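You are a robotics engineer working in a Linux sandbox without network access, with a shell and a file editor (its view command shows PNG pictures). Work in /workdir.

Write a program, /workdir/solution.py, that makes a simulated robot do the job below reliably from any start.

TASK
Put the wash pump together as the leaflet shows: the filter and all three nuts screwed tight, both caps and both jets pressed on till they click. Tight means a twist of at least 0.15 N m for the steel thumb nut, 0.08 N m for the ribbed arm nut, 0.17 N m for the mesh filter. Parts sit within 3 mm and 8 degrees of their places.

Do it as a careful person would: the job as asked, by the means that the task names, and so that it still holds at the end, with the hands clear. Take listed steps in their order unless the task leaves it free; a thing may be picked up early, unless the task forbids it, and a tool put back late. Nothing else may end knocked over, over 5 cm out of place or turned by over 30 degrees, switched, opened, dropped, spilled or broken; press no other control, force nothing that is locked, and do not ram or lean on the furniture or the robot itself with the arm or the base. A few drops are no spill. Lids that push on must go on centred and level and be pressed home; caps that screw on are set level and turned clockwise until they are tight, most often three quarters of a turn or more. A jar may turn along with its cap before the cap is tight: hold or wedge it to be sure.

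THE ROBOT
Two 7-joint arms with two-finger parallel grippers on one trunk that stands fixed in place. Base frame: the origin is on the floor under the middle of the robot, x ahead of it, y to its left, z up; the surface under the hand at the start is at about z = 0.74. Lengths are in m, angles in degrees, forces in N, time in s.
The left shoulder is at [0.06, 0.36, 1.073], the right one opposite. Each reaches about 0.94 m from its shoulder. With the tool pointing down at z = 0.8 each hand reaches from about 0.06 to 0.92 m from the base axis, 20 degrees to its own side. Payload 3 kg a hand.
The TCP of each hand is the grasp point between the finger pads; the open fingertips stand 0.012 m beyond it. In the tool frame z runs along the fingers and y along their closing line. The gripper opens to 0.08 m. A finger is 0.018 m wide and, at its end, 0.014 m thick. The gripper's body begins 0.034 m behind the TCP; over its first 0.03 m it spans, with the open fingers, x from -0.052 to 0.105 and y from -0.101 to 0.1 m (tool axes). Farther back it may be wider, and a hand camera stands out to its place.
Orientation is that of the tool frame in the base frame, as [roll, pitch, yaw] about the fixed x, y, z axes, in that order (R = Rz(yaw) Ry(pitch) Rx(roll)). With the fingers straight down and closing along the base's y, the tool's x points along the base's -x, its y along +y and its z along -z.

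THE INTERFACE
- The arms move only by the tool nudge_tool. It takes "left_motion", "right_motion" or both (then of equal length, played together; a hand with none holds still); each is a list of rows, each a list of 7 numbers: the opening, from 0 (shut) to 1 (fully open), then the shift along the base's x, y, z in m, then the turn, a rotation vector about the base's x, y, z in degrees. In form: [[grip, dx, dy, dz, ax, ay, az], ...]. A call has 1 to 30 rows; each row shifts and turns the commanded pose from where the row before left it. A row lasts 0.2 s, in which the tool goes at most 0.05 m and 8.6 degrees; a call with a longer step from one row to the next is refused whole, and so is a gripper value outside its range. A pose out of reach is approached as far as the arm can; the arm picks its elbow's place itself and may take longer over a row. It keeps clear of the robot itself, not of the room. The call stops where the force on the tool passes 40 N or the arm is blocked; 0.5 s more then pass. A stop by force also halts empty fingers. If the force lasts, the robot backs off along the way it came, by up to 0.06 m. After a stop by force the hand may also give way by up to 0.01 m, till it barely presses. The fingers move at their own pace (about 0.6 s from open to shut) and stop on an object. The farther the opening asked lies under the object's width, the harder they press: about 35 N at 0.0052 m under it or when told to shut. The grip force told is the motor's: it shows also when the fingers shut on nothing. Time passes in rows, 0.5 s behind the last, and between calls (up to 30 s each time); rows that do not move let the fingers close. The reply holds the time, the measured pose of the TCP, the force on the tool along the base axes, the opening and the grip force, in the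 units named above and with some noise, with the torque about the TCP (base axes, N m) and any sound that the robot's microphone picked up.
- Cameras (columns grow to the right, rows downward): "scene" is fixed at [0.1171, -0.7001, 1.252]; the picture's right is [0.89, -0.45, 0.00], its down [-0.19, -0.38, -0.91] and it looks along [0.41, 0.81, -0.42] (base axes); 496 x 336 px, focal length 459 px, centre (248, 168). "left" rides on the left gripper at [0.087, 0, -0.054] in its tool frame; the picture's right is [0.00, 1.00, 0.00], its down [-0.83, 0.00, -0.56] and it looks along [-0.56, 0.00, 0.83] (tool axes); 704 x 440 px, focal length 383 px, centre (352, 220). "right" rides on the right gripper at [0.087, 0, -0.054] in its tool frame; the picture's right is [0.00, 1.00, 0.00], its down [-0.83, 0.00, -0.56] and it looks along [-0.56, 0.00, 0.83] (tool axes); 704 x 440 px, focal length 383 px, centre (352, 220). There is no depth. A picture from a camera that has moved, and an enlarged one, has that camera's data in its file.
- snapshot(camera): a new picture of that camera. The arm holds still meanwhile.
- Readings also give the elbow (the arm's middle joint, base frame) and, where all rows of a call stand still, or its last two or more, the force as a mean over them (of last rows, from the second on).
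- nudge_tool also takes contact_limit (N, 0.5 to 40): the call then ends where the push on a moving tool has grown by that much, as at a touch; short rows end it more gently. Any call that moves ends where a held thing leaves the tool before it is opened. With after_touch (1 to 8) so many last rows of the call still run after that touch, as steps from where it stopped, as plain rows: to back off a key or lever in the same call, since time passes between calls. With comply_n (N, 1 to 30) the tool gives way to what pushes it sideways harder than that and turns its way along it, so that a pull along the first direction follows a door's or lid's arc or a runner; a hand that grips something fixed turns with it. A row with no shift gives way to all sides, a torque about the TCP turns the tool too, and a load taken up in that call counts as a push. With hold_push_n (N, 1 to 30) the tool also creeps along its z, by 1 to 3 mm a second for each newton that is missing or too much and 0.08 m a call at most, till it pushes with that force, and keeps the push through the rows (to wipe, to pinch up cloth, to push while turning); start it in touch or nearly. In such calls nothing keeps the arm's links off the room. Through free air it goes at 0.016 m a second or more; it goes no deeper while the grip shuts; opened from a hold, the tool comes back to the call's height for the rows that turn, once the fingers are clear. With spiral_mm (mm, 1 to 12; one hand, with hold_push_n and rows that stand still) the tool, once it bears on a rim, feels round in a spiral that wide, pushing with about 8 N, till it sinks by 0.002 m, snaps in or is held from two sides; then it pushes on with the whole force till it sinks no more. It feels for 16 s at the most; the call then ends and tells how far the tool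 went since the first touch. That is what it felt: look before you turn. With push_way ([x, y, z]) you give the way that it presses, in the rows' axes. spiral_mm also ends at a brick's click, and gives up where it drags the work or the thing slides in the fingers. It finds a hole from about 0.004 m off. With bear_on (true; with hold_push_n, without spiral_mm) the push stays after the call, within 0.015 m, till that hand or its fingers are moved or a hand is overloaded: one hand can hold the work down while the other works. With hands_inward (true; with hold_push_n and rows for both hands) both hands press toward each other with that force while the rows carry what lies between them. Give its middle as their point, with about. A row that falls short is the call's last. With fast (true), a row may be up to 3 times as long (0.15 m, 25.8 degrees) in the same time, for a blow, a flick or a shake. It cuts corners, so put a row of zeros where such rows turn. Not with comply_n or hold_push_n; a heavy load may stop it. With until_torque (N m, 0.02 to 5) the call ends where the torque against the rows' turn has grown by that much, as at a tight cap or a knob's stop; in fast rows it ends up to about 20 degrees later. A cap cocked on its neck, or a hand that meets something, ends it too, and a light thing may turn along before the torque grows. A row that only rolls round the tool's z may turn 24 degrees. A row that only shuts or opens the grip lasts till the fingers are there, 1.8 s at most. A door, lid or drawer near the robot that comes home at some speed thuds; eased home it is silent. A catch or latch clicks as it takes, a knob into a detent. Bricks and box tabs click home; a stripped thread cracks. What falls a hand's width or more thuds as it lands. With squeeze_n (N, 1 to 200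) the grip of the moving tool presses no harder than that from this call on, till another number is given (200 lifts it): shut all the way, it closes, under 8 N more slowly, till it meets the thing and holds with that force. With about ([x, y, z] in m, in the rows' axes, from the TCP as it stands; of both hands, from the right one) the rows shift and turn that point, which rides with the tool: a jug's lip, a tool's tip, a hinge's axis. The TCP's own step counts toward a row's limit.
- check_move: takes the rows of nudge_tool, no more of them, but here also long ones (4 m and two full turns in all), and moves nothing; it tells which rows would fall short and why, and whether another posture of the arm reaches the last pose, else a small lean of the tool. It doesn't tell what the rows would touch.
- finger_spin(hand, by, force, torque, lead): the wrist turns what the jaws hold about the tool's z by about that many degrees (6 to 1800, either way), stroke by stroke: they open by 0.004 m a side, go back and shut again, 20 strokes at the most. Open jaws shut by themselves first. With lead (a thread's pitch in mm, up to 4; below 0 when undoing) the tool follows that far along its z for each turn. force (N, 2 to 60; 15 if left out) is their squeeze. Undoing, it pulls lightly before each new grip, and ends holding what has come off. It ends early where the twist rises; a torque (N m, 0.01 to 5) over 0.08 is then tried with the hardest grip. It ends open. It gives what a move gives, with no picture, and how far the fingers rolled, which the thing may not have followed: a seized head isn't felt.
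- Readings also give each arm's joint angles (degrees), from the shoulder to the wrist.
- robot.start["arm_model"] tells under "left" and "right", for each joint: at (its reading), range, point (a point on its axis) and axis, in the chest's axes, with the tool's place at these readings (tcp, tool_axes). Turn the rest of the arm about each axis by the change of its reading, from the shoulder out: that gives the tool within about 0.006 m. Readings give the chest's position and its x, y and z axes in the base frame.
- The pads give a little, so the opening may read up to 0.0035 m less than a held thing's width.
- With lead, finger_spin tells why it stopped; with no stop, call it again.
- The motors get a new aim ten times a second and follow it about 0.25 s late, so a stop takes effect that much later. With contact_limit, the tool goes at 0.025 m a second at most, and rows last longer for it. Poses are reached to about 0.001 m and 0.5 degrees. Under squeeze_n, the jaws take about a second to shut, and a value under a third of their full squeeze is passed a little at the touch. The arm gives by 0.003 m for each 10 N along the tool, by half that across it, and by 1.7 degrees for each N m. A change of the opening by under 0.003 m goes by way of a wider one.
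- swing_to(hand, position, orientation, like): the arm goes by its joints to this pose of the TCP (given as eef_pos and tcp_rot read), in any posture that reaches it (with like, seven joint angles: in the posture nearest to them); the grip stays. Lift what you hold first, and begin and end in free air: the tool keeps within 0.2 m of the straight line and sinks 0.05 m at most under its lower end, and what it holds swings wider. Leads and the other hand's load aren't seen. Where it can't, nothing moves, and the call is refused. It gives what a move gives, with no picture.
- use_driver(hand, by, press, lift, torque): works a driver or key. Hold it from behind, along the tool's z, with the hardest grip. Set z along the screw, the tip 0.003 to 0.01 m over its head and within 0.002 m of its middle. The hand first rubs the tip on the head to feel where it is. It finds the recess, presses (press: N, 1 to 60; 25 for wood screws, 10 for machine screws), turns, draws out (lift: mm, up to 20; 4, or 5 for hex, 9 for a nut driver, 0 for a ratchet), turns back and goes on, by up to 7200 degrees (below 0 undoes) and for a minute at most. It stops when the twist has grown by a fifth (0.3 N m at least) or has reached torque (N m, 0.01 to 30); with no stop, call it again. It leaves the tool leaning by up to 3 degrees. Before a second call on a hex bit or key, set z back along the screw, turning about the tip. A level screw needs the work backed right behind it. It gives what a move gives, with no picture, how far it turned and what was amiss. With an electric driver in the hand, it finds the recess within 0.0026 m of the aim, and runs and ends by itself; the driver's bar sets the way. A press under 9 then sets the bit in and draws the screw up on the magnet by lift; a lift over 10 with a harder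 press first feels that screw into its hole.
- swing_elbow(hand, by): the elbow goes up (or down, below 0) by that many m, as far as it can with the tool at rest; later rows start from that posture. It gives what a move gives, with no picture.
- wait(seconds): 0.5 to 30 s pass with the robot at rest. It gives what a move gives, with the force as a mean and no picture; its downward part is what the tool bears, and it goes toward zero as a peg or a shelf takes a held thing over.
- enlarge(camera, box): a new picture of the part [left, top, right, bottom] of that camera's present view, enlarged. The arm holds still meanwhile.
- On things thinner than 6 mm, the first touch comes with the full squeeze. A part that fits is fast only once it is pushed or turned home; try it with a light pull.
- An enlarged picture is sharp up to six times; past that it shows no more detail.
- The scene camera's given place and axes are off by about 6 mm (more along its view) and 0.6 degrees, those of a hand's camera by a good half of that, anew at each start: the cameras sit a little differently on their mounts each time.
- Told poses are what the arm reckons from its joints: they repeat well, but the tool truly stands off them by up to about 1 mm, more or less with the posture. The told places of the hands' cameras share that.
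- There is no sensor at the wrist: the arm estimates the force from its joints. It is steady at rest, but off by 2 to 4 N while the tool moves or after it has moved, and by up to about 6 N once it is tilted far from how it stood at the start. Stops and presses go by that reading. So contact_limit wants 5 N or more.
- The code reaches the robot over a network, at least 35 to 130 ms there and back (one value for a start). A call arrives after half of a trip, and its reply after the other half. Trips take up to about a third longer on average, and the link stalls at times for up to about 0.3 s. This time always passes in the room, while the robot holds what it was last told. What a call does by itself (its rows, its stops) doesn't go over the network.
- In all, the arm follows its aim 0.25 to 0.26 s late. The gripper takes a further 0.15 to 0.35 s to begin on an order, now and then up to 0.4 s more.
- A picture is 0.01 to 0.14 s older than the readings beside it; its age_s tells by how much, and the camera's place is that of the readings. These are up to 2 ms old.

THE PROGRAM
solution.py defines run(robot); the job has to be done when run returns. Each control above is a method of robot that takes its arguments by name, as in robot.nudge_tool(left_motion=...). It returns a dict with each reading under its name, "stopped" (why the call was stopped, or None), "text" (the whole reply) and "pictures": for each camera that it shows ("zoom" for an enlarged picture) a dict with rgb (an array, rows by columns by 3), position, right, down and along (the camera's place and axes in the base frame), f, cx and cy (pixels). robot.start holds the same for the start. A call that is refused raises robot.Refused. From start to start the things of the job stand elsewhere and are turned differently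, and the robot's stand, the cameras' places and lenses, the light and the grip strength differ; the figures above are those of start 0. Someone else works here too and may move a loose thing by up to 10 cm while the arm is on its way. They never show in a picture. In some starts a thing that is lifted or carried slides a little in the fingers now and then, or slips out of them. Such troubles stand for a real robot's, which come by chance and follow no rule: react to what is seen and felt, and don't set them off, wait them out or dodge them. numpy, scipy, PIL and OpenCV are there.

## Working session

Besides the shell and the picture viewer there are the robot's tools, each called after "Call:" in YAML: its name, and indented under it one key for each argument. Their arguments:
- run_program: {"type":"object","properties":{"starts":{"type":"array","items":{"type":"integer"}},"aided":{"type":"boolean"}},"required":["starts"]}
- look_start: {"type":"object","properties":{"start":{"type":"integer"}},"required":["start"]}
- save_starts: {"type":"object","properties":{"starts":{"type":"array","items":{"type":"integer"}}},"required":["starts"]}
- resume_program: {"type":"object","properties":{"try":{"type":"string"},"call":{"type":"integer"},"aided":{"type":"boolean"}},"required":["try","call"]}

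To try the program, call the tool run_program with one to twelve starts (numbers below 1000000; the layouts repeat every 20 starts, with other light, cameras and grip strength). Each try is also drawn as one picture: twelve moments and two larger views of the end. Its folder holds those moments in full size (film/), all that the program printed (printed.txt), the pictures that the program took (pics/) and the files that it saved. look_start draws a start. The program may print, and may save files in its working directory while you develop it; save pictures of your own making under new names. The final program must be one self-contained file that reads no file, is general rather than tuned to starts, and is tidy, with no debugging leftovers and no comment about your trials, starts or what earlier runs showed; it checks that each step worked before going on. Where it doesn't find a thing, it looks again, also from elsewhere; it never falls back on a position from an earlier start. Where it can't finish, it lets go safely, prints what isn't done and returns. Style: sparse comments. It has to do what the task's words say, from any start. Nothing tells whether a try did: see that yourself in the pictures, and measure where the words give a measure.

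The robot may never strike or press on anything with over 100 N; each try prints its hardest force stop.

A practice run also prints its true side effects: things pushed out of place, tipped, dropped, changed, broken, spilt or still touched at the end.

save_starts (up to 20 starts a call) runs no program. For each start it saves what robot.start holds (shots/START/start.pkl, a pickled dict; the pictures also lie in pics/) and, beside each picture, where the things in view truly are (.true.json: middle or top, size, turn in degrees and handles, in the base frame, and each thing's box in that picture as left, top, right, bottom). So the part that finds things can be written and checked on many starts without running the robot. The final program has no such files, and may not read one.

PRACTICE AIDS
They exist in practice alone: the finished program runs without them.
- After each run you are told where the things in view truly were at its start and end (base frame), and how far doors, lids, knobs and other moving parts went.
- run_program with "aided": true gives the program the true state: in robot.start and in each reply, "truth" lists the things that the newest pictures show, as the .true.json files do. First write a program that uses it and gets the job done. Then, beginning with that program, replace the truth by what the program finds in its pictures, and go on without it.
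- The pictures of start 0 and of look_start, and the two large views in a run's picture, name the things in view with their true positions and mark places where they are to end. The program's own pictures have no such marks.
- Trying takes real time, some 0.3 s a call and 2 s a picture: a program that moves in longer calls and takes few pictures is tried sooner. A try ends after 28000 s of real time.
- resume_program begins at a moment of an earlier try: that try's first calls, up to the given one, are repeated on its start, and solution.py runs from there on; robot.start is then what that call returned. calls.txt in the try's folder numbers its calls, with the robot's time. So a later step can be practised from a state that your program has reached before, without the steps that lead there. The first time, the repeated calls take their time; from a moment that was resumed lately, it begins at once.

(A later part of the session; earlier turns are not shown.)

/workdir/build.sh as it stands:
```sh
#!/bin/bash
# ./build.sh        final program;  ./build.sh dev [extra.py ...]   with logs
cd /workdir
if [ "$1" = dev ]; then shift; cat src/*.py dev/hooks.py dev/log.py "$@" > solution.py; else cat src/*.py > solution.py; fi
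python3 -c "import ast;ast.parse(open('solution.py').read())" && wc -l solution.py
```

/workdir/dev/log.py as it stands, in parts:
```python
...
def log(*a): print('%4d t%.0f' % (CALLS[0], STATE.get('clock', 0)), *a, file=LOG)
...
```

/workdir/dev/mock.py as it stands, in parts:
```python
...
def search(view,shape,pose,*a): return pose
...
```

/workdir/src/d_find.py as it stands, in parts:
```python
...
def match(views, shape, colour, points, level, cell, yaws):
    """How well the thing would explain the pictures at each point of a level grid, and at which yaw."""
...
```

Call:
resume_program:
  try: "049_start1059"
  call: 387

```text
start 1059: the program ran to its end; ended at 683 s after 38 calls; force stops 0; side effects: none; picture: runs/050_start1059/film.png
truly, at the start (base frame, m): pump housing middle [0.499, -0.006, 0.764], turned -83.0 degrees; shaft seal middle [0.332, 0.277, 0.744], turned -36.0 degrees; pump impeller middle [0.29, 0.032, 0.75], turned 91.0 degrees; pump cover middle [0.361, 0.187, 0.778], turned -63.0 degrees; thrust ring middle [0.492, 0.179, 0.745], turned -180.0 degrees; spare spray arm middle [0.375, 0.0, 0.749], turned -90.0 degrees; drain valve middle [0.631, 0.146, 0.757], turned -96.0 degrees; coarse strainer middle [0.666, -0.204, 0.759], turned -84.0 degrees; impeller cap middle [0.308, -0.028, 0.745], turned -85.0 degrees; steel thumb nut middle [0.663, -0.131, 0.749], turned 1.0 degrees; steel thumb nut middle [0.419, -0.236, 0.749], turned -5.0 degrees; ribbed arm nut middle [0.338, -0.155, 0.748], turned 31.0 degrees; spray jet middle [0.357, -0.213, 0.746], turned -43.0 degrees; spray jet middle [0.388, -0.166, 0.746], turned 144.0 degrees; valve cap middle [0.644, -0.01, 0.752], turned -130.0 degrees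; mesh filter middle [0.298, -0.083, 0.763], turned 8.0 degrees
truly, at the end (base frame, m): pump housing middle [0.51, 0.021, 0.764], turned -104.0 degrees; pump cover middle [0.509, 0.057, 0.808], turned -104.0 degrees; thrust ring middle [0.492, 0.179, 0.745], turned -180.0 degrees; spare spray arm middle [0.375, 0.0, 0.749], turned -90.0 degrees; drain valve middle [0.526, -0.047, 0.771], turned -159.0 degrees; coarse strainer middle [0.463, -0.024, 0.795], turned -58.0 degrees; steel thumb nut middle [0.462, 0.069, 0.783], turned 100.0 degrees; steel thumb nut middle [0.555, 0.045, 0.783], turned 93.0 degrees; ribbed arm nut middle [0.338, -0.155, 0.748], turned 31.0 degrees; spray jet middle [0.357, -0.213, 0.746], turned -43.0 degrees; spray jet middle [0.388, -0.166, 0.746], turned 144.0 degrees; valve cap middle [0.525, -0.047, 0.782], turned 84.0 degrees; mesh filter middle [0.463, -0.024, 0.773], turned -141.0 degrees; knurled bonnet nut middle [0.425, 0.425, 0.747], turned -90.0 degrees; red cartridge middle [0.42, 0.36, 0.763], turned -90.0 degrees; blue button middle [0.355, 0.36, 0.747], turned -90.0 degrees
The pump is put together.
```

```bash
cd /workdir && awk '/ok   strainer/{p=1} p' runs/050_start1059/log.txt | cut -c1-170; ./build.sh dev
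```

```text
  21 t665 ok   strainer r over 0.0 call 21 t665 real 894
  21 t665 inspect valve cap
  22 t668     r nudge 8  (524.70 -48.90 847.30 | 0.15 -0.13 138.7) gap 36.8/0 [1.2, 1.2, 0.2] [-0.04, 0.16, -0.05]  
  23 t668     fit#14 v10 housing (499.83 23.06 739.94 | -0.05 -0.31 -104.7) 0.75  -
  24 t668     fit#15 v11 valve cap (524.60 -47.78 770.98 | 0.14 0.15 -50.4) 0.80  -
  24 t668     fit#16 v11 valve cap (524.62 -47.80 771.01 | 0.13 0.14 -50.4) 0.78  -
  24 t668     fit#17 v11 valve cap (525.07 -48.21 772.64 | -0.40 -0.44 -50.4) 0.53  -
  24 t668   over 1.04
  24 t668 press_with_fingertips valve cap
  25 t670     r nudge 5  (524.50 -48.00 832.90 | -0.10 0.28 108.6) gap 0.0/22 [-0.7, 1.7, 0.4] [-0.17, -0.03, -0.06]  
  26 t671     r nudge 1 {'contact_limit': 15} (524.20 -47.70 815.00 | -0.10 0.28 108.7) gap 0.0/21 [1.1, 0.3, 1.1] [-0.07, 0.13, 0.0]  
  27 t673     r nudge 6 {'contact_limit': 6} (524.20 -47.30 807.10 | -0.06 0.19 108.7) gap 0.0/21 [0.0, 0.9, 0.5] [-0.03, 0.07, 0.0] stopped in row 6 (right hand): the fo
  27 t673 press
  28 t674     r nudge 3  (524.20 -47.20 807.00 | -0.06 0.19 108.7) gap 0.0/21 [-0.2, 0.5, 2.6] [-0.01, 0.04, 0.0]  
  29 t675     r nudge 3  (524.40 -47.00 806.90 | -0.06 0.19 108.7) gap 0.0/21 [-0.2, 0.9, 4.3] [-0.09, 0.11, 0.01]  
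  30 t676     r nudge 3  (524.50 -46.90 806.70 | -0.03 0.09 108.7) gap 0.0/21 [-0.2, 0.4, 9.7] [-0.11, 0.03, -0.05]  
  31 t678     r nudge 3  (524.60 -47.30 806.00 | 0.06 0.13 108.8) gap 0.0/21 [-1.1, 0.5, 9.1] [0.04, 0.02, -0.09]  ['heard: snap']
  32 t678     r nudge 1  (524.70 -47.20 806.10 | -0.06 0.19 108.7) gap 0.0/21 [-1.6, 0.1, 4.6] [-0.03, -0.01, -0.12]  
  32 t678   clicked True
  32 t678 inspect valve cap
  33 t679     r nudge 2  (524.80 -47.70 840.40 | -0.06 0.19 108.7) gap 0.0/21 [1.0, 1.8, -1.7] [-0.15, 0.05, -0.01]  
  34 t680     r nudge 2  (524.30 -48.10 844.10 | -0.07 0.19 109.2) gap 36.8/0 [-0.2, 0.1, -1.2] [-0.01, -0.07, -0.02]  
  35 t680     fit#18 v12 housing (499.94 22.76 740.13 | 0.10 0.03 -104.7) 0.70  -
  36 t680     fit#19 v13 valve cap (524.88 -47.93 769.95 | 0.20 0.04 -50.4) 0.80  -
  36 t680     fit#20 v13 valve cap (524.89 -47.95 769.97 | 0.19 0.03 -50.4) 0.80  -
  36 t680     fit#21 v13 valve cap (525.00 -48.32 773.21 | 0.13 0.20 -50.4) 0.42  -
  36 t680   over -0.18
  36 t680 ok   valve cap r over -0.2 call 36 t680 real 919
  37 t682     r nudge 4  (472.10 -64.20 846.10 | -0.10 -0.10 91.1) gap 36.8/0 [1.5, 2.0, -1.1] [-0.12, 0.13, -0.09]  
  38 t683     l nudge 2  (379.30 500.40 1060.00 | -0.20 0.00 -0.1) gap 16.0/0 [1.1, -0.4, 2.3] [0.1, -0.04, 0.37]  
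1790 solution.py
```

```bash
cd /workdir && python3 - <<'EOF'
import glob,re,collections,numpy as np
out=[]
for f in sorted(glob.glob('/workdir/runs/0[34][04679]_start10*/log.txt')):
    cur=None; G=[]; T=[]
    for l in open(f):
        m=re.match(r'\s*\d+ t\d+ screw (.*?)\s*$',l)
        if m: cur=m[1]
        if 'tight' in l: cur=None
        m=re.search(r'until_torque.*\| \S+ \S+ (\S+)\) gap \S+/(\S+) \[.*?\] \[.*, (\S+)\] ?(.*)',l)
        if m and cur=='thumb nut': G.append(int(m[2])); T.append((float(m[3]),m[4][:16]))
    if G: out.append((min(G),f[-12:-8],T))
for o in sorted(out)[:12]: print(o)
print(np.sort([o[0] for o in out]))
EOF
```

```text
(20, '1017', [(0.1, ' '), (0.01, 'stopped in row 2'), (0.09, 'stopped in row 2')])
(20, '1025', [(0.13, 'stopped in row 3'), (0.04, 'stopped in row 5')])
(22, '1031', [(-0.05, ' '), (0.1, 'stopped in row 4'), (0.6, 'stopped in row 2')])
(23, '1022', [(-0.01, 'stopped in row 2'), (0.13, 'stopped in row 2')])
(23, '1037', [(-0.16, ' '), (-0.05, 'stopped in row 2'), (0.09, 'stopped in row 2')])
(23, '1058', [(0.11, 'stopped in row 2'), (0.08, 'stopped in row 3')])
(24, '1036', [(-0.03, 'stopped in row 4'), (0.03, 'stopped in row 2')])
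(25, '1019', [(0.07, 'stopped in row 3'), (0.04, 'stopped in row 2')])
(25, '1027', [(0.16, 'stopped in row 2')])
(25, '1047', [(0.14, 'stopped in row 2'), (0.05, 'stopped in row 3')])
(26, '1028', [(0.07, 'stopped in row 3'), (0.18, 'stopped in row 3')])
(26, '1040', [(0.25, 'stopped in row 2'), (0.03, 'stopped in row 2')])
[20 20 22 23 23 23 24 25 25 25 26 26 26 26 26 27 27 28 28 28 29 30 30 30
 30 30 30 30 30 30 30 31 31 31 31 31 31 31 31 32 32 32 32 32 32 33 33 33
 33 34 34 35 35 36 36 37 37 37 38]
```

Call:
run_program:
  starts: [1060,1061,1062,1063,1064,1065,1066,1067,1068,1069,1070,1071]

```text
start 1060: the program ran to its end; ended at 987 s after 582 calls; force stops 0; side effects: none; picture: runs/051_start1060/film.png
truly, at the start (base frame, m): pump housing middle [0.512, 0.053, 0.764], turned -87.0 degrees; shaft seal middle [0.574, 0.256, 0.744], turned 44.0 degrees; pump impeller middle [0.638, 0.229, 0.75], turned -102.0 degrees; pump cover middle [0.446, 0.29, 0.778], turned -16.0 degrees; thrust ring middle [0.64, 0.317, 0.745], turned 58.0 degrees; spare spray arm middle [0.34, 0.072, 0.749], turned -59.0 degrees; drain valve middle [0.549, 0.181, 0.757], turned 37.0 degrees; coarse strainer middle [0.4, -0.098, 0.759], turned 111.0 degrees; impeller cap middle [0.528, 0.229, 0.745], turned -134.0 degrees; steel thumb nut middle [0.671, -0.217, 0.749], turned -160.0 degrees; steel thumb nut middle [0.624, -0.064, 0.749], turned -11.0 degrees; ribbed arm nut middle [0.402, -0.18, 0.748], turned 88.0 degrees; spray jet middle [0.341, -0.16, 0.746], turned 159.0 degrees; spray jet middle [0.3, -0.062, 0.746], turned -144.0 degrees; valve cap middle [0.631, 0.095, 0.752], turned -177.0 degrees; mesh filter middle [0.491, -0.111,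 0.763], turned -57.0 degrees
truly, at the end (base frame, m): pump housing middle [0.51, 0.053, 0.764], turned -92.0 degrees; pump cover middle [0.502, 0.089, 0.808], turned -92.0 degrees; thrust ring middle [0.502, 0.089, 0.815], turned 13.0 degrees; spare spray arm middle [0.502, 0.089, 0.828], turned -92.0 degrees; coarse strainer middle [0.474, -0.001, 0.795], turned 111.0 degrees; steel thumb nut middle [0.453, 0.09, 0.783], turned 91.0 degrees; steel thumb nut middle [0.549, 0.086, 0.783], turned -94.0 degrees; ribbed arm nut middle [0.502, 0.089, 0.844], turned 54.0 degrees; spray jet middle [0.498, 0.007, 0.837], turned 164.0 degrees; spray jet middle [0.505, 0.171, 0.837], turned -128.0 degrees; valve cap middle [0.539, -0.01, 0.782], turned 105.0 degrees; mesh filter middle [0.474, -0.001, 0.773], turned 165.0 degrees; soap pump middle [0.62, -0.445, 0.808], turned -90.0 degrees; wash pump leaflet middle [0.821, 0.073, 0.873], turned -86.0 degrees; wooden pump holder middle [0.62, -0.445, 0.763], turned -90.0 degrees; amber soap bottle middle [0.705, -0.49, 0.791], turned -90.0 degrees
thumb nut: the thumb nut is not where it was
The pump is put together.

start 1061: the program ran to its end; ended at 922 s after 560 calls; force stops 0; side effects: none; picture: runs/051_start1061/film.png
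truly, at the start (base frame, m): pump housing middle [0.566, -0.104, 0.764], turned -78.0 degrees; shaft seal middle [0.418, 0.201, 0.744], turned -108.0 degrees; pump impeller middle [0.475, 0.063, 0.75], turned -22.0 degrees; pump cover middle [0.553, 0.181, 0.778], turned 138.0 degrees; thrust ring middle [0.331, -0.284, 0.745], turned 134.0 degrees; spare spray arm middle [0.29, 0.182, 0.749], turned -99.0 degrees; drain valve middle [0.614, -0.239, 0.757], turned 147.0 degrees; coarse strainer middle [0.48, -0.321, 0.759], turned 125.0 degrees; impeller cap middle [0.354, -0.034, 0.745], turned -98.0 degrees; steel thumb nut middle [0.409, -0.258, 0.749], turned -118.0 degrees; steel thumb nut middle [0.418, -0.05, 0.749], turned 36.0 degrees; ribbed arm nut middle [0.383, 0.035, 0.748], turned 106.0 degrees; spray jet middle [0.276, -0.183, 0.746], turned 153.0 degrees; spray jet middle [0.576, -0.286, 0.746], turned 123.0 degrees; valve cap middle [0.366, -0.186, 0.752], turned 50.0 degrees; mesh filter middle [0.614, 0.05, 0.763], turned 90.0 degrees
truly, at the end (base frame, m): pump housing middle [0.567, -0.1, 0.764], turned -85.0 degrees; pump cover middle [0.555, -0.065, 0.808], turned 95.0 degrees; thrust ring middle [0.554, -0.065, 0.815], turned 169.0 degrees; spare spray arm middle [0.555, -0.065, 0.828], turned -86.0 degrees; coarse strainer middle [0.539, -0.158, 0.795], turned 141.0 degrees; steel thumb nut middle [0.602, -0.062, 0.783], turned -166.0 degrees; steel thumb nut middle [0.506, -0.07, 0.783], turned -57.0 degrees; ribbed arm nut middle [0.555, -0.065, 0.844], turned -10.0 degrees; spray jet middle [0.549, 0.017, 0.837], turned 179.0 degrees; spray jet middle [0.561, -0.147, 0.837], turned 168.0 degrees; valve cap middle [0.604, -0.159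, 0.782], turned 31.0 degrees; mesh filter middle [0.538, -0.157, 0.773], turned -12.0 degrees; red cartridge middle [0.42, 0.26, 0.763], turned -90.0 degrees; acrylic knob middle [0.505, 0.29, 0.751], turned -90.0 degrees; chrome bell middle [0.59, 0.305, 0.757], turned -90.0 degrees; blue button middle [0.355, 0.26, 0.747], turned -90.0 degrees
cover: the cover is not where it was
The pump is put together.

start 1062: the program ran to its end; ended at 905 s after 556 calls; force stops 0; side effects: none; picture: runs/051_start1062/film.png
truly, at the start (base frame, m): pump housing middle [0.636, 0.07, 0.764], turned -90.0 degrees; shaft seal middle [0.507, 0.058, 0.744], turned -136.0 degrees; pump impeller middle [0.605, 0.386, 0.75], turned -115.0 degrees; pump cover middle [0.606, 0.263, 0.778], turned 88.0 degrees; thrust ring middle [0.365, 0.325, 0.745], turned 73.0 degrees; spare spray arm middle [0.385, 0.181, 0.749], turned -78.0 degrees; drain valve middle [0.761, 0.001, 0.757], turned 148.0 degrees; coarse strainer middle [0.368, 0.028, 0.759], turned -49.0 degrees; impeller cap middle [0.51, 0.23, 0.745], turned 108.0 degrees; steel thumb nut middle [0.39, -0.074, 0.749], turned -52.0 degrees; steel thumb nut middle [0.672, -0.144, 0.749], turned -166.0 degrees; ribbed arm nut middle [0.572, -0.149, 0.748], turned 36.0 degrees; spray jet middle [0.515, -0.023, 0.746], turned 107.0 degrees; spray jet middle [0.759, 0.17, 0.746], turned 67.0 degrees; valve cap middle [0.577, -0.061, 0.752], turned -175.0 degrees; mesh filter middle [0.707, -0.077, 0.763], turned 60.0 degrees
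truly, at the end (base frame, m): pump housing middle [0.637, 0.067, 0.764], turned -99.0 degrees; pump cover middle [0.632, 0.104, 0.808], turned 81.0 degrees; thrust ring middle [0.632, 0.104, 0.815], turned 29.0 degrees; spare spray arm middle [0.632, 0.104, 0.828], turned -97.0 degrees; coarse strainer middle [0.595, 0.018, 0.795], turned -26.0 degrees; steel thumb nut middle [0.679, 0.096, 0.783], turned 36.0 degrees; steel thumb nut middle [0.584, 0.111, 0.783], turned 61.0 degrees; ribbed arm nut middle [0.632, 0.104, 0.844], turned -8.0 degrees; spray jet middle [0.642, 0.186, 0.837], turned 30.0 degrees; spray jet middle [0.621, 0.023, 0.837], turned -59.0 degrees; valve cap middle [0.659, 0.001, 0.782], turned 152.0 degrees; mesh filter middle [0.595, 0.018, 0.773], turned -79.0 degrees; soap pump middle [0.72, -0.395, 0.808], turned -90.0 degrees; wooden pump holder middle [0.72, -0.395, 0.763], turned -90.0 degrees; pump collar middle [0.645, -0.45, 0.748], turned -90.0 degrees; amber soap bottle middle [0.805, -0.44, 0.791], turned -90.0 degrees
The pump is put together.

start 1063: the program ran to its end; ended at 1039 s after 593 calls; force stops 0; side effects: none; picture: runs/051_start1063/film.png
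truly, at the start (base frame, m): pump housing middle [0.525, 0.0, 0.764], turned -90.0 degrees; shaft seal middle [0.509, 0.313, 0.744], turned -74.0 degrees; pump impeller middle [0.328, -0.19, 0.75], turned -1.0 degrees; pump cover middle [0.451, 0.155, 0.778], turned 85.0 degrees; thrust ring middle [0.341, 0.137, 0.745], turned -110.0 degrees; spare spray arm middle [0.378, 0.0, 0.749], turned -89.0 degrees; drain valve middle [0.435, -0.13, 0.757], turned 158.0 degrees; coarse strainer middle [0.603, -0.152, 0.759], turned 153.0 degrees; steel thumb nut middle [0.27, -0.096, 0.749], turned -176.0 degrees; steel thumb nut middle [0.392, -0.24, 0.749], turned -29.0 degrees; ribbed arm nut middle [0.338, 0.193, 0.748], turned 92.0 degrees; spray jet middle [0.264, -0.15, 0.746], turned -28.0 degrees; spray jet middle [0.314, 0.054, 0.746], turned 10.0 degrees; valve cap middle [0.617, 0.26, 0.752], turned 4.0 degrees; mesh filter middle [0.494, -0.219, 0.763], turned 8.0 degrees; soap pump middle [0.62, -0.495, 0.808], turned -90.0 degrees
truly, at the end (base frame, m): pump housing middle [0.522, -0.001, 0.764], turned -98.0 degrees; pump cover middle [0.517, 0.035, 0.808], turned 82.0 degrees; spare spray arm middle [0.518, 0.035, 0.828], turned -99.0 degrees; coarse strainer middle [0.481, -0.05, 0.795], turned 163.0 degrees; steel thumb nut middle [0.565, 0.028, 0.783], turned 84.0 degrees; steel thumb nut middle [0.47, 0.042, 0.783], turned -158.0 degrees; ribbed arm nut middle [0.517, 0.035, 0.844], turned 2.0 degrees; spray jet middle [0.505, -0.046, 0.837], turned -59.0 degrees; spray jet middle [0.53, 0.116, 0.837], turned 4.0 degrees; valve cap middle [0.544, -0.067, 0.782], turned -80.0 degrees; mesh filter middle [0.48, -0.051, 0.773], turned -119.0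 degrees; soap pump middle [0.62, -0.495, 0.808], turned -90.0 degrees; wash pump leaflet middle [0.826, -0.016, 0.873], turned -73.0 degrees; wooden pump holder middle [0.62, -0.495, 0.763], turned -90.0 degrees; chrome bell middle [0.59, 0.405, 0.757], turned -90.0 degrees; acrylic knob middle [0.505, 0.39, 0.751], turned -90.0 degrees
jet: the spray arm is not to be made out
The pump is put together.

start 1064: the program ran to its end; ended at 903 s after 532 calls; force stops 0; side effects: none; picture: runs/051_start1064/film.png
truly, at the start (base frame, m): pump housing middle [0.479, 0.007, 0.764], turned -171.0 degrees; shaft seal middle [0.546, 0.128, 0.744], turned 13.0 degrees; pump impeller middle [0.588, 0.305, 0.75], turned 159.0 degrees; pump cover middle [0.369, 0.24, 0.778], turned 115.0 degrees; thrust ring middle [0.376, 0.145, 0.745], turned -160.0 degrees; spare spray arm middle [0.289, 0.012, 0.749], turned -111.0 degrees; drain valve middle [0.584, 0.159, 0.757], turned 164.0 degrees; coarse strainer middle [0.617, -0.184, 0.759], turned -88.0 degrees; impeller cap middle [0.479, 0.249, 0.745], turned 53.0 degrees; steel thumb nut middle [0.444, -0.228, 0.749], turned -34.0 degrees; steel thumb nut middle [0.511, -0.126, 0.749], turned -15.0 degrees; ribbed arm nut middle [0.273, -0.252, 0.748], turned 173.0 degrees; spray jet middle [0.388, -0.138, 0.746], turned 107.0 degrees; spray jet middle [0.517, -0.188, 0.746], turned -109.0 degrees; valve cap middle [0.641, -0.022, 0.752], turned 27.0 degrees; mesh filter middle [0.317, -0.183, 0.763], turned -117.0 degrees
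truly, at the end (base frame, m): pump housing middle [0.474, 0.007, 0.764], turned 179.0 degrees; pump cover middle [0.509, 0.017, 0.808], turned -1.0 degrees; thrust ring middle [0.509, 0.017, 0.815], turned -126.0 degrees; spare spray arm middle [0.509, 0.017, 0.828], turned 1.0 degrees; coarse strainer middle [0.42, 0.041, 0.795], turned -51.0 degrees; steel thumb nut middle [0.51, 0.065, 0.783], turned 6.0 degrees; steel thumb nut middle [0.508, -0.031, 0.783], turned -17.0 degrees; ribbed arm nut middle [0.509, 0.017, 0.844], turned 114.0 degrees; spray jet middle [0.427, 0.016, 0.837], turned 118.0 degrees; spray jet middle [0.591, 0.018, 0.837], turned -94.0 degrees; valve cap middle [0.412, -0.024, 0.782], turned 135.0 degrees; mesh filter middle [0.419, 0.042, 0.773], turned 29.0 degrees; wash pump leaflet middle [0.792, 0.019, 0.873], turned -91.0 degrees; soap pump middle [0.62, -0.495, 0.808], turned -90.0 degrees; chrome bell middle [0.59, 0.405, 0.757], turned -90.0 degrees; acrylic knob middle [0.505, 0.39, 0.751], turned -90.0 degrees
The pump is put together.

start 1065: the program ran to its end; ended at 919 s after 542 calls; force stops 0; side effects: none; picture: runs/051_start1065/film.png
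truly, at the start (base frame, m): pump housing middle [0.579, -0.022, 0.764], turned -92.0 degrees; shaft seal middle [0.439, 0.053, 0.744], turned 175.0 degrees; pump impeller middle [0.338, 0.034, 0.75], turned -166.0 degrees; pump cover middle [0.667, 0.237, 0.778], turned 20.0 degrees; thrust ring middle [0.489, 0.236, 0.745], turned -87.0 degrees; spare spray arm middle [0.386, -0.083, 0.749], turned -32.0 degrees; drain valve middle [0.565, 0.106, 0.757], turned 101.0 degrees; coarse strainer middle [0.582, -0.276, 0.759], turned -113.0 degrees; impeller cap middle [0.684, -0.101, 0.745], turned 90.0 degrees; steel thumb nut middle [0.429, -0.311, 0.749], turned 92.0 degrees; steel thumb nut middle [0.65, -0.306, 0.749], turned -58.0 degrees; ribbed arm nut middle [0.41, 0.103, 0.748], turned -159.0 degrees; spray jet middle [0.602, -0.167, 0.746], turned -167.0 degrees; spray jet middle [0.534, -0.147, 0.746], turned -131.0 degrees; valve cap middle [0.664, -0.159, 0.752], turned -175.0 degrees; mesh filter middle [0.361, -0.267, 0.763], turned -92.0 degrees
truly, at the end (base frame, m): pump housing middle [0.579, -0.022, 0.764], turned -98.0 degrees; pump cover middle [0.574, 0.014, 0.808], turned -98.0 degrees; thrust ring middle [0.574, 0.014, 0.815], turned -123.0 degrees; spare spray arm middle [0.574, 0.014, 0.828], turned -97.0 degrees; coarse strainer middle [0.538, -0.072, 0.795], turned -96.0 degrees; steel thumb nut middle [0.621, 0.007, 0.783], turned 164.0 degrees; steel thumb nut middle [0.526, 0.021, 0.783], turned -144.0 degrees; ribbed arm nut middle [0.574, 0.014, 0.844], turned 123.0 degrees; spray jet middle [0.583, 0.096, 0.837], turned -97.0 degrees; spray jet middle [0.564, -0.067, 0.837], turned -95.0 degrees; valve cap middle [0.601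, -0.088, 0.782], turned -162.0 degrees; mesh filter middle [0.537, -0.072, 0.773], turned 152.0 degrees; acrylic knob middle [0.555, 0.34, 0.751], turned -90.0 degrees; red cartridge middle [0.47, 0.31, 0.763], turned -90.0 degrees; chrome bell middle [0.64, 0.355, 0.757], turned -90.0 degrees; soap pump middle [0.67, -0.545, 0.808], turned -90.0 degrees
The pump is put together.

start 1066: the program ran to its end; ended at 976 s after 578 calls; force stops 0; side effects: none; picture: runs/051_start1066/film.png
truly, at the start (base frame, m): pump housing middle [0.575, -0.1, 0.764], turned -90.0 degrees; shaft seal middle [0.416, -0.043, 0.744], turned -175.0 degrees; pump impeller middle [0.512, 0.062, 0.75], turned -180.0 degrees; pump cover middle [0.603, 0.071, 0.778], turned -1.0 degrees; thrust ring middle [0.445, -0.09, 0.745], turned 103.0 degrees; spare spray arm middle [0.455, -0.257, 0.749], turned -90.0 degrees; drain valve middle [0.685, 0.031, 0.757], turned 122.0 degrees; coarse strainer middle [0.544, -0.354, 0.759], turned -40.0 degrees; impeller cap middle [0.47, 0.196, 0.745], turned -151.0 degrees; steel thumb nut middle [0.349, -0.26, 0.749], turned 161.0 degrees; steel thumb nut middle [0.446, 0.06, 0.749], turned 8.0 degrees; ribbed arm nut middle [0.632, -0.24, 0.748], turned 170.0 degrees; spray jet middle [0.719, -0.304, 0.746], turned -60.0 degrees; spray jet middle [0.313, -0.072, 0.746], turned -38.0 degrees; valve cap middle [0.712, -0.059, 0.752], turned 168.0 degrees; mesh filter middle [0.56, -0.251, 0.763], turned -157.0 degrees
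truly, at the end (base frame, m): pump housing middle [0.574, -0.102, 0.764], turned -95.0 degrees; pump cover middle [0.567, -0.067, 0.808], turned -95.0 degrees; thrust ring middle [0.567, -0.066, 0.815], turned 168.0 degrees; spare spray arm middle [0.567, -0.066, 0.828], turned -95.0 degrees; coarse strainer middle [0.536, -0.154, 0.795], turned 86.0 degrees; steel thumb nut middle [0.614, -0.071, 0.783], turned 93.0 degrees; steel thumb nut middle [0.519, -0.062, 0.783], turned -94.0 degrees; ribbed arm nut middle [0.567, -0.067, 0.844], turned 89.0 degrees; spray jet middle [0.56, -0.148, 0.837], turned -27.0 degrees; spray jet middle [0.573, 0.015, 0.837], turned -19.0 degrees; valve cap middle [0.6, -0.167, 0.782], turned -172.0 degrees; mesh filter middle [0.535, -0.154, 0.773], turned 78.0 degrees; red cartridge middle [0.47, 0.26, 0.763], turned -90.0 degrees; acrylic knob middle [0.555, 0.29, 0.751], turned -90.0 degrees; chrome bell middle [0.64, 0.305, 0.757], turned -90.0 degrees; blue button middle [0.405, 0.26, 0.747], turned -90.0 degrees
impeller cap: the impeller cap is not where it was
The pump is put together.

start 1067: the program ran to its end; ended at 917 s after 560 calls; force stops 0; side effects: none; picture: runs/051_start1067/film.png
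truly, at the start (base frame, m): pump housing middle [0.559, 0.025, 0.764], turned -87.0 degrees; shaft seal middle [0.503, 0.249, 0.744], turned -79.0 degrees; pump impeller middle [0.353, 0.218, 0.75], turned 126.0 degrees; pump cover middle [0.676, 0.218, 0.778], turned -139.0 degrees; thrust ring middle [0.571, 0.22, 0.745], turned 146.0 degrees; spare spray arm middle [0.404, -0.043, 0.749], turned 105.0 degrees; drain valve middle [0.329, 0.025, 0.757], turned -12.0 degrees; coarse strainer middle [0.708, -0.151, 0.759], turned 128.0 degrees; impeller cap middle [0.422, 0.135, 0.745], turned 3.0 degrees; steel thumb nut middle [0.333, -0.245, 0.749], turned 170.0 degrees; steel thumb nut middle [0.598, -0.258, 0.749], turned 134.0 degrees; ribbed arm nut middle [0.434, -0.265, 0.748], turned 87.0 degrees; spray jet middle [0.725, 0.055, 0.746], turned 64.0 degrees; spray jet middle [0.536, -0.199, 0.746], turned -17.0 degrees; valve cap middle [0.674, 0.099, 0.752], turned 109.0 degrees; mesh filter middle [0.577, -0.139, 0.763], turned -94.0 degrees
truly, at the end (base frame, m): pump housing middle [0.556, 0.025, 0.764], turned -89.0 degrees; pump cover middle [0.545, 0.06, 0.808], turned -89.0 degrees; thrust ring middle [0.545, 0.06, 0.815], turned 119.0 degrees; spare spray arm middle [0.545, 0.06, 0.828], turned 91.0 degrees; coarse strainer middle [0.523, -0.03, 0.795], turned 158.0 degrees; steel thumb nut middle [0.593, 0.06, 0.783], turned -75.0 degrees; steel thumb nut middle [0.497, 0.059, 0.783], turned 24.0 degrees; ribbed arm nut middle [0.545, 0.06, 0.844], turned -178.0 degrees; spray jet middle [0.546, -0.022, 0.837], turned 1.0 degrees; spray jet middle [0.544, 0.142, 0.837], turned -11.0 degrees; valve cap middle [0.589, -0.037, 0.782],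 turned 72.0 degrees; mesh filter middle [0.522, -0.031, 0.773], turned 149.0 degrees; red cartridge middle [0.47, 0.36, 0.763], turned -90.0 degrees; soap pump middle [0.67, -0.495, 0.808], turned -90.0 degrees; acrylic knob middle [0.555, 0.39, 0.751], turned -90.0 degrees; blue button middle [0.405, 0.36, 0.747], turned -90.0 degrees
The pump is put together.

start 1068: the program ran to its end; ended at 997 s after 583 calls; force stops 0; side effects: none; picture: runs/051_start1068/film.png
truly, at the start (base frame, m): pump housing middle [0.633, 0.022, 0.764], turned 98.0 degrees; shaft seal middle [0.491, -0.043, 0.744], turned -89.0 degrees; pump impeller middle [0.536, 0.251, 0.75], turned 33.0 degrees; pump cover middle [0.676, 0.294, 0.778], turned 106.0 degrees; thrust ring middle [0.437, 0.106, 0.745], turned 27.0 degrees; spare spray arm middle [0.431, -0.239, 0.749], turned -96.0 degrees; drain valve middle [0.768, 0.035, 0.757], turned 78.0 degrees; coarse strainer middle [0.576, -0.163, 0.759], turned 25.0 degrees; impeller cap middle [0.438, 0.198, 0.745], turned -89.0 degrees; steel thumb nut middle [0.444, -0.063, 0.749], turned -159.0 degrees; steel thumb nut middle [0.504, -0.099, 0.749], turned -37.0 degrees; ribbed arm nut middle [0.384, -0.042, 0.748], turned -6.0 degrees; spray jet middle [0.818, -0.206, 0.746], turned -5.0 degrees; spray jet middle [0.516, -0.261, 0.746], turned 123.0 degrees; valve cap middle [0.693, 0.209, 0.752], turned 174.0 degrees; mesh filter middle [0.698, -0.15, 0.763], turned -84.0 degrees
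truly, at the end (base frame, m): pump housing middle [0.632, 0.025, 0.764], turned 84.0 degrees; pump cover middle [0.639, -0.01, 0.808], turned 84.0 degrees; thrust ring middle [0.639, -0.01, 0.815], turned 11.0 degrees; spare spray arm middle [0.639, -0.01, 0.828], turned -96.0 degrees; coarse strainer middle [0.67, 0.076, 0.795], turned 37.0 degrees; steel thumb nut middle [0.591, -0.006, 0.783], turned -73.0 degrees; steel thumb nut middle [0.687, -0.016, 0.783], turned -120.0 degrees; ribbed arm nut middle [0.639, -0.01, 0.844], turned -112.0 degrees; spray jet middle [0.647, 0.071, 0.837], turned 11.0 degrees; spray jet middle [0.631, -0.092, 0.837], turned -79.0 degrees; valve cap middle [0.606, 0.09, 0.782], turned 96.0 degrees; mesh filter middle [0.671, 0.076, 0.773], turned 150.0 degrees; red cartridge middle [0.52, 0.36, 0.763], turned -90.0 degrees; blue button middle [0.455, 0.36, 0.747], turned -90.0 degrees; soap pump middle [0.72, -0.495, 0.808], turned -90.0 degrees; acrylic knob middle [0.605, 0.39, 0.751], turned -90.0 degrees
The pump is put together.

start 1069: the program ran to its end; ended at 925 s after 542 calls; force stops 0; side effects: none; picture: runs/051_start1069/film.png
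truly, at the start (base frame, m): pump housing middle [0.537, 0.059, 0.764], turned -94.0 degrees; shaft seal middle [0.394, 0.333, 0.744], turned -83.0 degrees; pump impeller middle [0.299, 0.005, 0.75], turned 54.0 degrees; pump cover middle [0.62, 0.311, 0.778], turned -107.0 degrees; thrust ring middle [0.477, 0.264, 0.745], turned -137.0 degrees; spare spray arm middle [0.336, 0.164, 0.749], turned -61.0 degrees; drain valve middle [0.518, 0.215, 0.757], turned -50.0 degrees; coarse strainer middle [0.66, -0.106, 0.759], turned -98.0 degrees; impeller cap middle [0.45, 0.197, 0.745], turned -162.0 degrees; steel thumb nut middle [0.408, -0.149, 0.749], turned 131.0 degrees; steel thumb nut middle [0.384, -0.202, 0.749], turned -94.0 degrees; ribbed arm nut middle [0.351, -0.113, 0.748], turned -104.0 degrees; spray jet middle [0.304, -0.073, 0.746], turned 20.0 degrees; spray jet middle [0.75, -0.134, 0.746], turned 19.0 degrees; valve cap middle [0.678, 0.045, 0.752], turned -51.0 degrees; mesh filter middle [0.521, -0.139, 0.763], turned -106.0 degrees
truly, at the end (base frame, m): pump housing middle [0.536, 0.056, 0.764], turned -104.0 degrees; pump cover middle [0.536, 0.093, 0.808], turned -104.0 degrees; thrust ring middle [0.536, 0.092, 0.815], turned -180.0 degrees; spare spray arm middle [0.536, 0.093, 0.828], turned -103.0 degrees; coarse strainer middle [0.491, 0.011, 0.795], turned -83.0 degrees; steel thumb nut middle [0.582, 0.081, 0.783], turned 35.0 degrees; steel thumb nut middle [0.489, 0.105, 0.783], turned 176.0 degrees; ribbed arm nut middle [0.536, 0.093, 0.844], turned 175.0 degrees; spray jet middle [0.555, 0.173, 0.837], turned 26.0 degrees; spray jet middle [0.517, 0.013, 0.837], turned 64.0 degrees; valve cap middle [0.552, -0.012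, 0.782], turned -164.0 degrees; mesh filter middle [0.49, 0.011, 0.773], turned 123.0 degrees; soap pump middle [0.62, -0.445, 0.808], turned -90.0 degrees; red cartridge middle [0.42, 0.41, 0.763], turned -90.0 degrees; acrylic knob middle [0.505, 0.44, 0.751], turned -90.0 degrees; wooden pump holder middle [0.62, -0.445, 0.763], turned -90.0 degrees
The pump is put together.

start 1070: the program ran to its end; ended at 934 s after 562 calls; force stops 0; side effects: none; picture: runs/051_start1070/film.png
truly, at the start (base frame, m): pump housing middle [0.56, -0.029, 0.764], turned -78.0 degrees; shaft seal middle [0.377, 0.21, 0.744], turned -31.0 degrees; pump impeller middle [0.344, 0.113, 0.75], turned 6.0 degrees; pump cover middle [0.633, 0.193, 0.778], turned 5.0 degrees; thrust ring middle [0.475, 0.318, 0.745], turned -138.0 degrees; spare spray arm middle [0.353, -0.044, 0.749], turned -86.0 degrees; drain valve middle [0.535, 0.192, 0.757], turned 55.0 degrees; coarse strainer middle [0.546, -0.197, 0.759], turned -25.0 degrees; steel thumb nut middle [0.42, -0.204, 0.749], turned 156.0 degrees; steel thumb nut middle [0.45, -0.262, 0.749], turned 155.0 degrees; spray jet middle [0.273, 0.075, 0.746], turned -6.0 degrees; spray jet middle [0.401, -0.143, 0.746], turned -76.0 degrees; valve cap middle [0.659, -0.203, 0.752], turned 132.0 degrees; mesh filter middle [0.277, -0.106, 0.763], turned 153.0 degrees; red cartridge middle [0.42, 0.36, 0.763], turned -90.0 degrees; acrylic knob middle [0.505, 0.39, 0.751], turned -90.0 degrees
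truly, at the end (base frame, m): pump housing middle [0.56, -0.03, 0.764], turned -87.0 degrees; pump cover middle [0.549, 0.004, 0.808], turned -87.0 degrees; thrust ring middle [0.548, 0.004, 0.815], turned 59.0 degrees; spare spray arm middle [0.549, 0.005, 0.828], turned -87.0 degrees; coarse strainer middle [0.53, -0.087, 0.795], turned -17.0 degrees; steel thumb nut middle [0.596, 0.007, 0.783], turned 99.0 degrees; steel thumb nut middle [0.5, 0.001, 0.783], turned 55.0 degrees; ribbed arm nut middle [0.549, 0.004, 0.844], turned 131.0 degrees; spray jet middle [0.544, 0.086, 0.837], turned 6.0 degrees; spray jet middle [0.553, -0.077, 0.837], turned -58.0 degrees; valve cap middle [0.595, -0.091, 0.782], turned 128.0 degrees; mesh filter middle [0.529, -0.087, 0.773], turned 11.0 degrees; red cartridge middle [0.42, 0.36, 0.763], turned -90.0 degrees; acrylic knob middle [0.505, 0.39, 0.751], turned -90.0 degrees; soap pump middle [0.62, -0.495, 0.808], turned -90.0 degrees; chrome bell middle [0.59, 0.405, 0.757], turned -90.0 degrees
The pump is put together.

start 1071: the program ran to its end; ended at 903 s after 548 calls; force stops 0; side effects: none; picture: runs/051_start1071/film.png
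truly, at the start (base frame, m): pump housing middle [0.633, -0.11, 0.764], turned -88.0 degrees; shaft seal middle [0.412, 0.039, 0.744], turned -121.0 degrees; pump impeller middle [0.394, -0.193, 0.75], turned -76.0 degrees; pump cover middle [0.703, 0.112, 0.778], turned -73.0 degrees; thrust ring middle [0.694, 0.233, 0.745], turned -142.0 degrees; spare spray arm middle [0.428, -0.066, 0.749], turned 151.0 degrees; drain valve middle [0.614, 0.018, 0.757], turned -5.0 degrees; coarse strainer middle [0.524, -0.357, 0.759], turned 175.0 degrees; impeller cap middle [0.481, 0.195, 0.745], turned -43.0 degrees; steel thumb nut middle [0.482, 0.057, 0.749], turned -163.0 degrees; steel thumb nut middle [0.397, -0.287, 0.749], turned -63.0 degrees; ribbed arm nut middle [0.51, -0.234, 0.748], turned -66.0 degrees; spray jet middle [0.451, -0.247, 0.746], turned 14.0 degrees; spray jet middle [0.725, -0.296, 0.746], turned -114.0 degrees; valve cap middle [0.847, -0.288, 0.752], turned -173.0 degrees; mesh filter middle [0.63, -0.266, 0.763], turned -70.0 degrees
truly, at the end (base frame, m): pump housing middle [0.632, -0.113, 0.764], turned -91.0 degrees; pump cover middle [0.623, -0.078, 0.808], turned -92.0 degrees; thrust ring middle [0.624, -0.077, 0.815], turned -161.0 degrees; spare spray arm middle [0.624, -0.077, 0.828], turned 87.0 degrees; coarse strainer middle [0.598, -0.167, 0.795], turned -63.0 degrees; steel thumb nut middle [0.575, -0.076, 0.783], turned 100.0 degrees; steel thumb nut middle [0.671, -0.078, 0.783], turned -118.0 degrees; ribbed arm nut middle [0.623, -0.078, 0.844], turned -136.0 degrees; spray jet middle [0.627, 0.005, 0.837], turned -32.0 degrees; spray jet middle [0.62, -0.159, 0.837], turned -77.0 degrees; valve cap middle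 [0.663, -0.175, 0.782], turned 160.0 degrees; mesh filter middle [0.597, -0.167, 0.773], turned -170.0 degrees; acrylic knob middle [0.605, 0.29, 0.751], turned -90.0 degrees; chrome bell middle [0.69, 0.305, 0.757], turned -90.0 degrees; red cartridge middle [0.52, 0.26, 0.763], turned -90.0 degrees; knurled bonnet nut middle [0.525, 0.325, 0.747], turned -90.0 degrees
The pump is put together.
```

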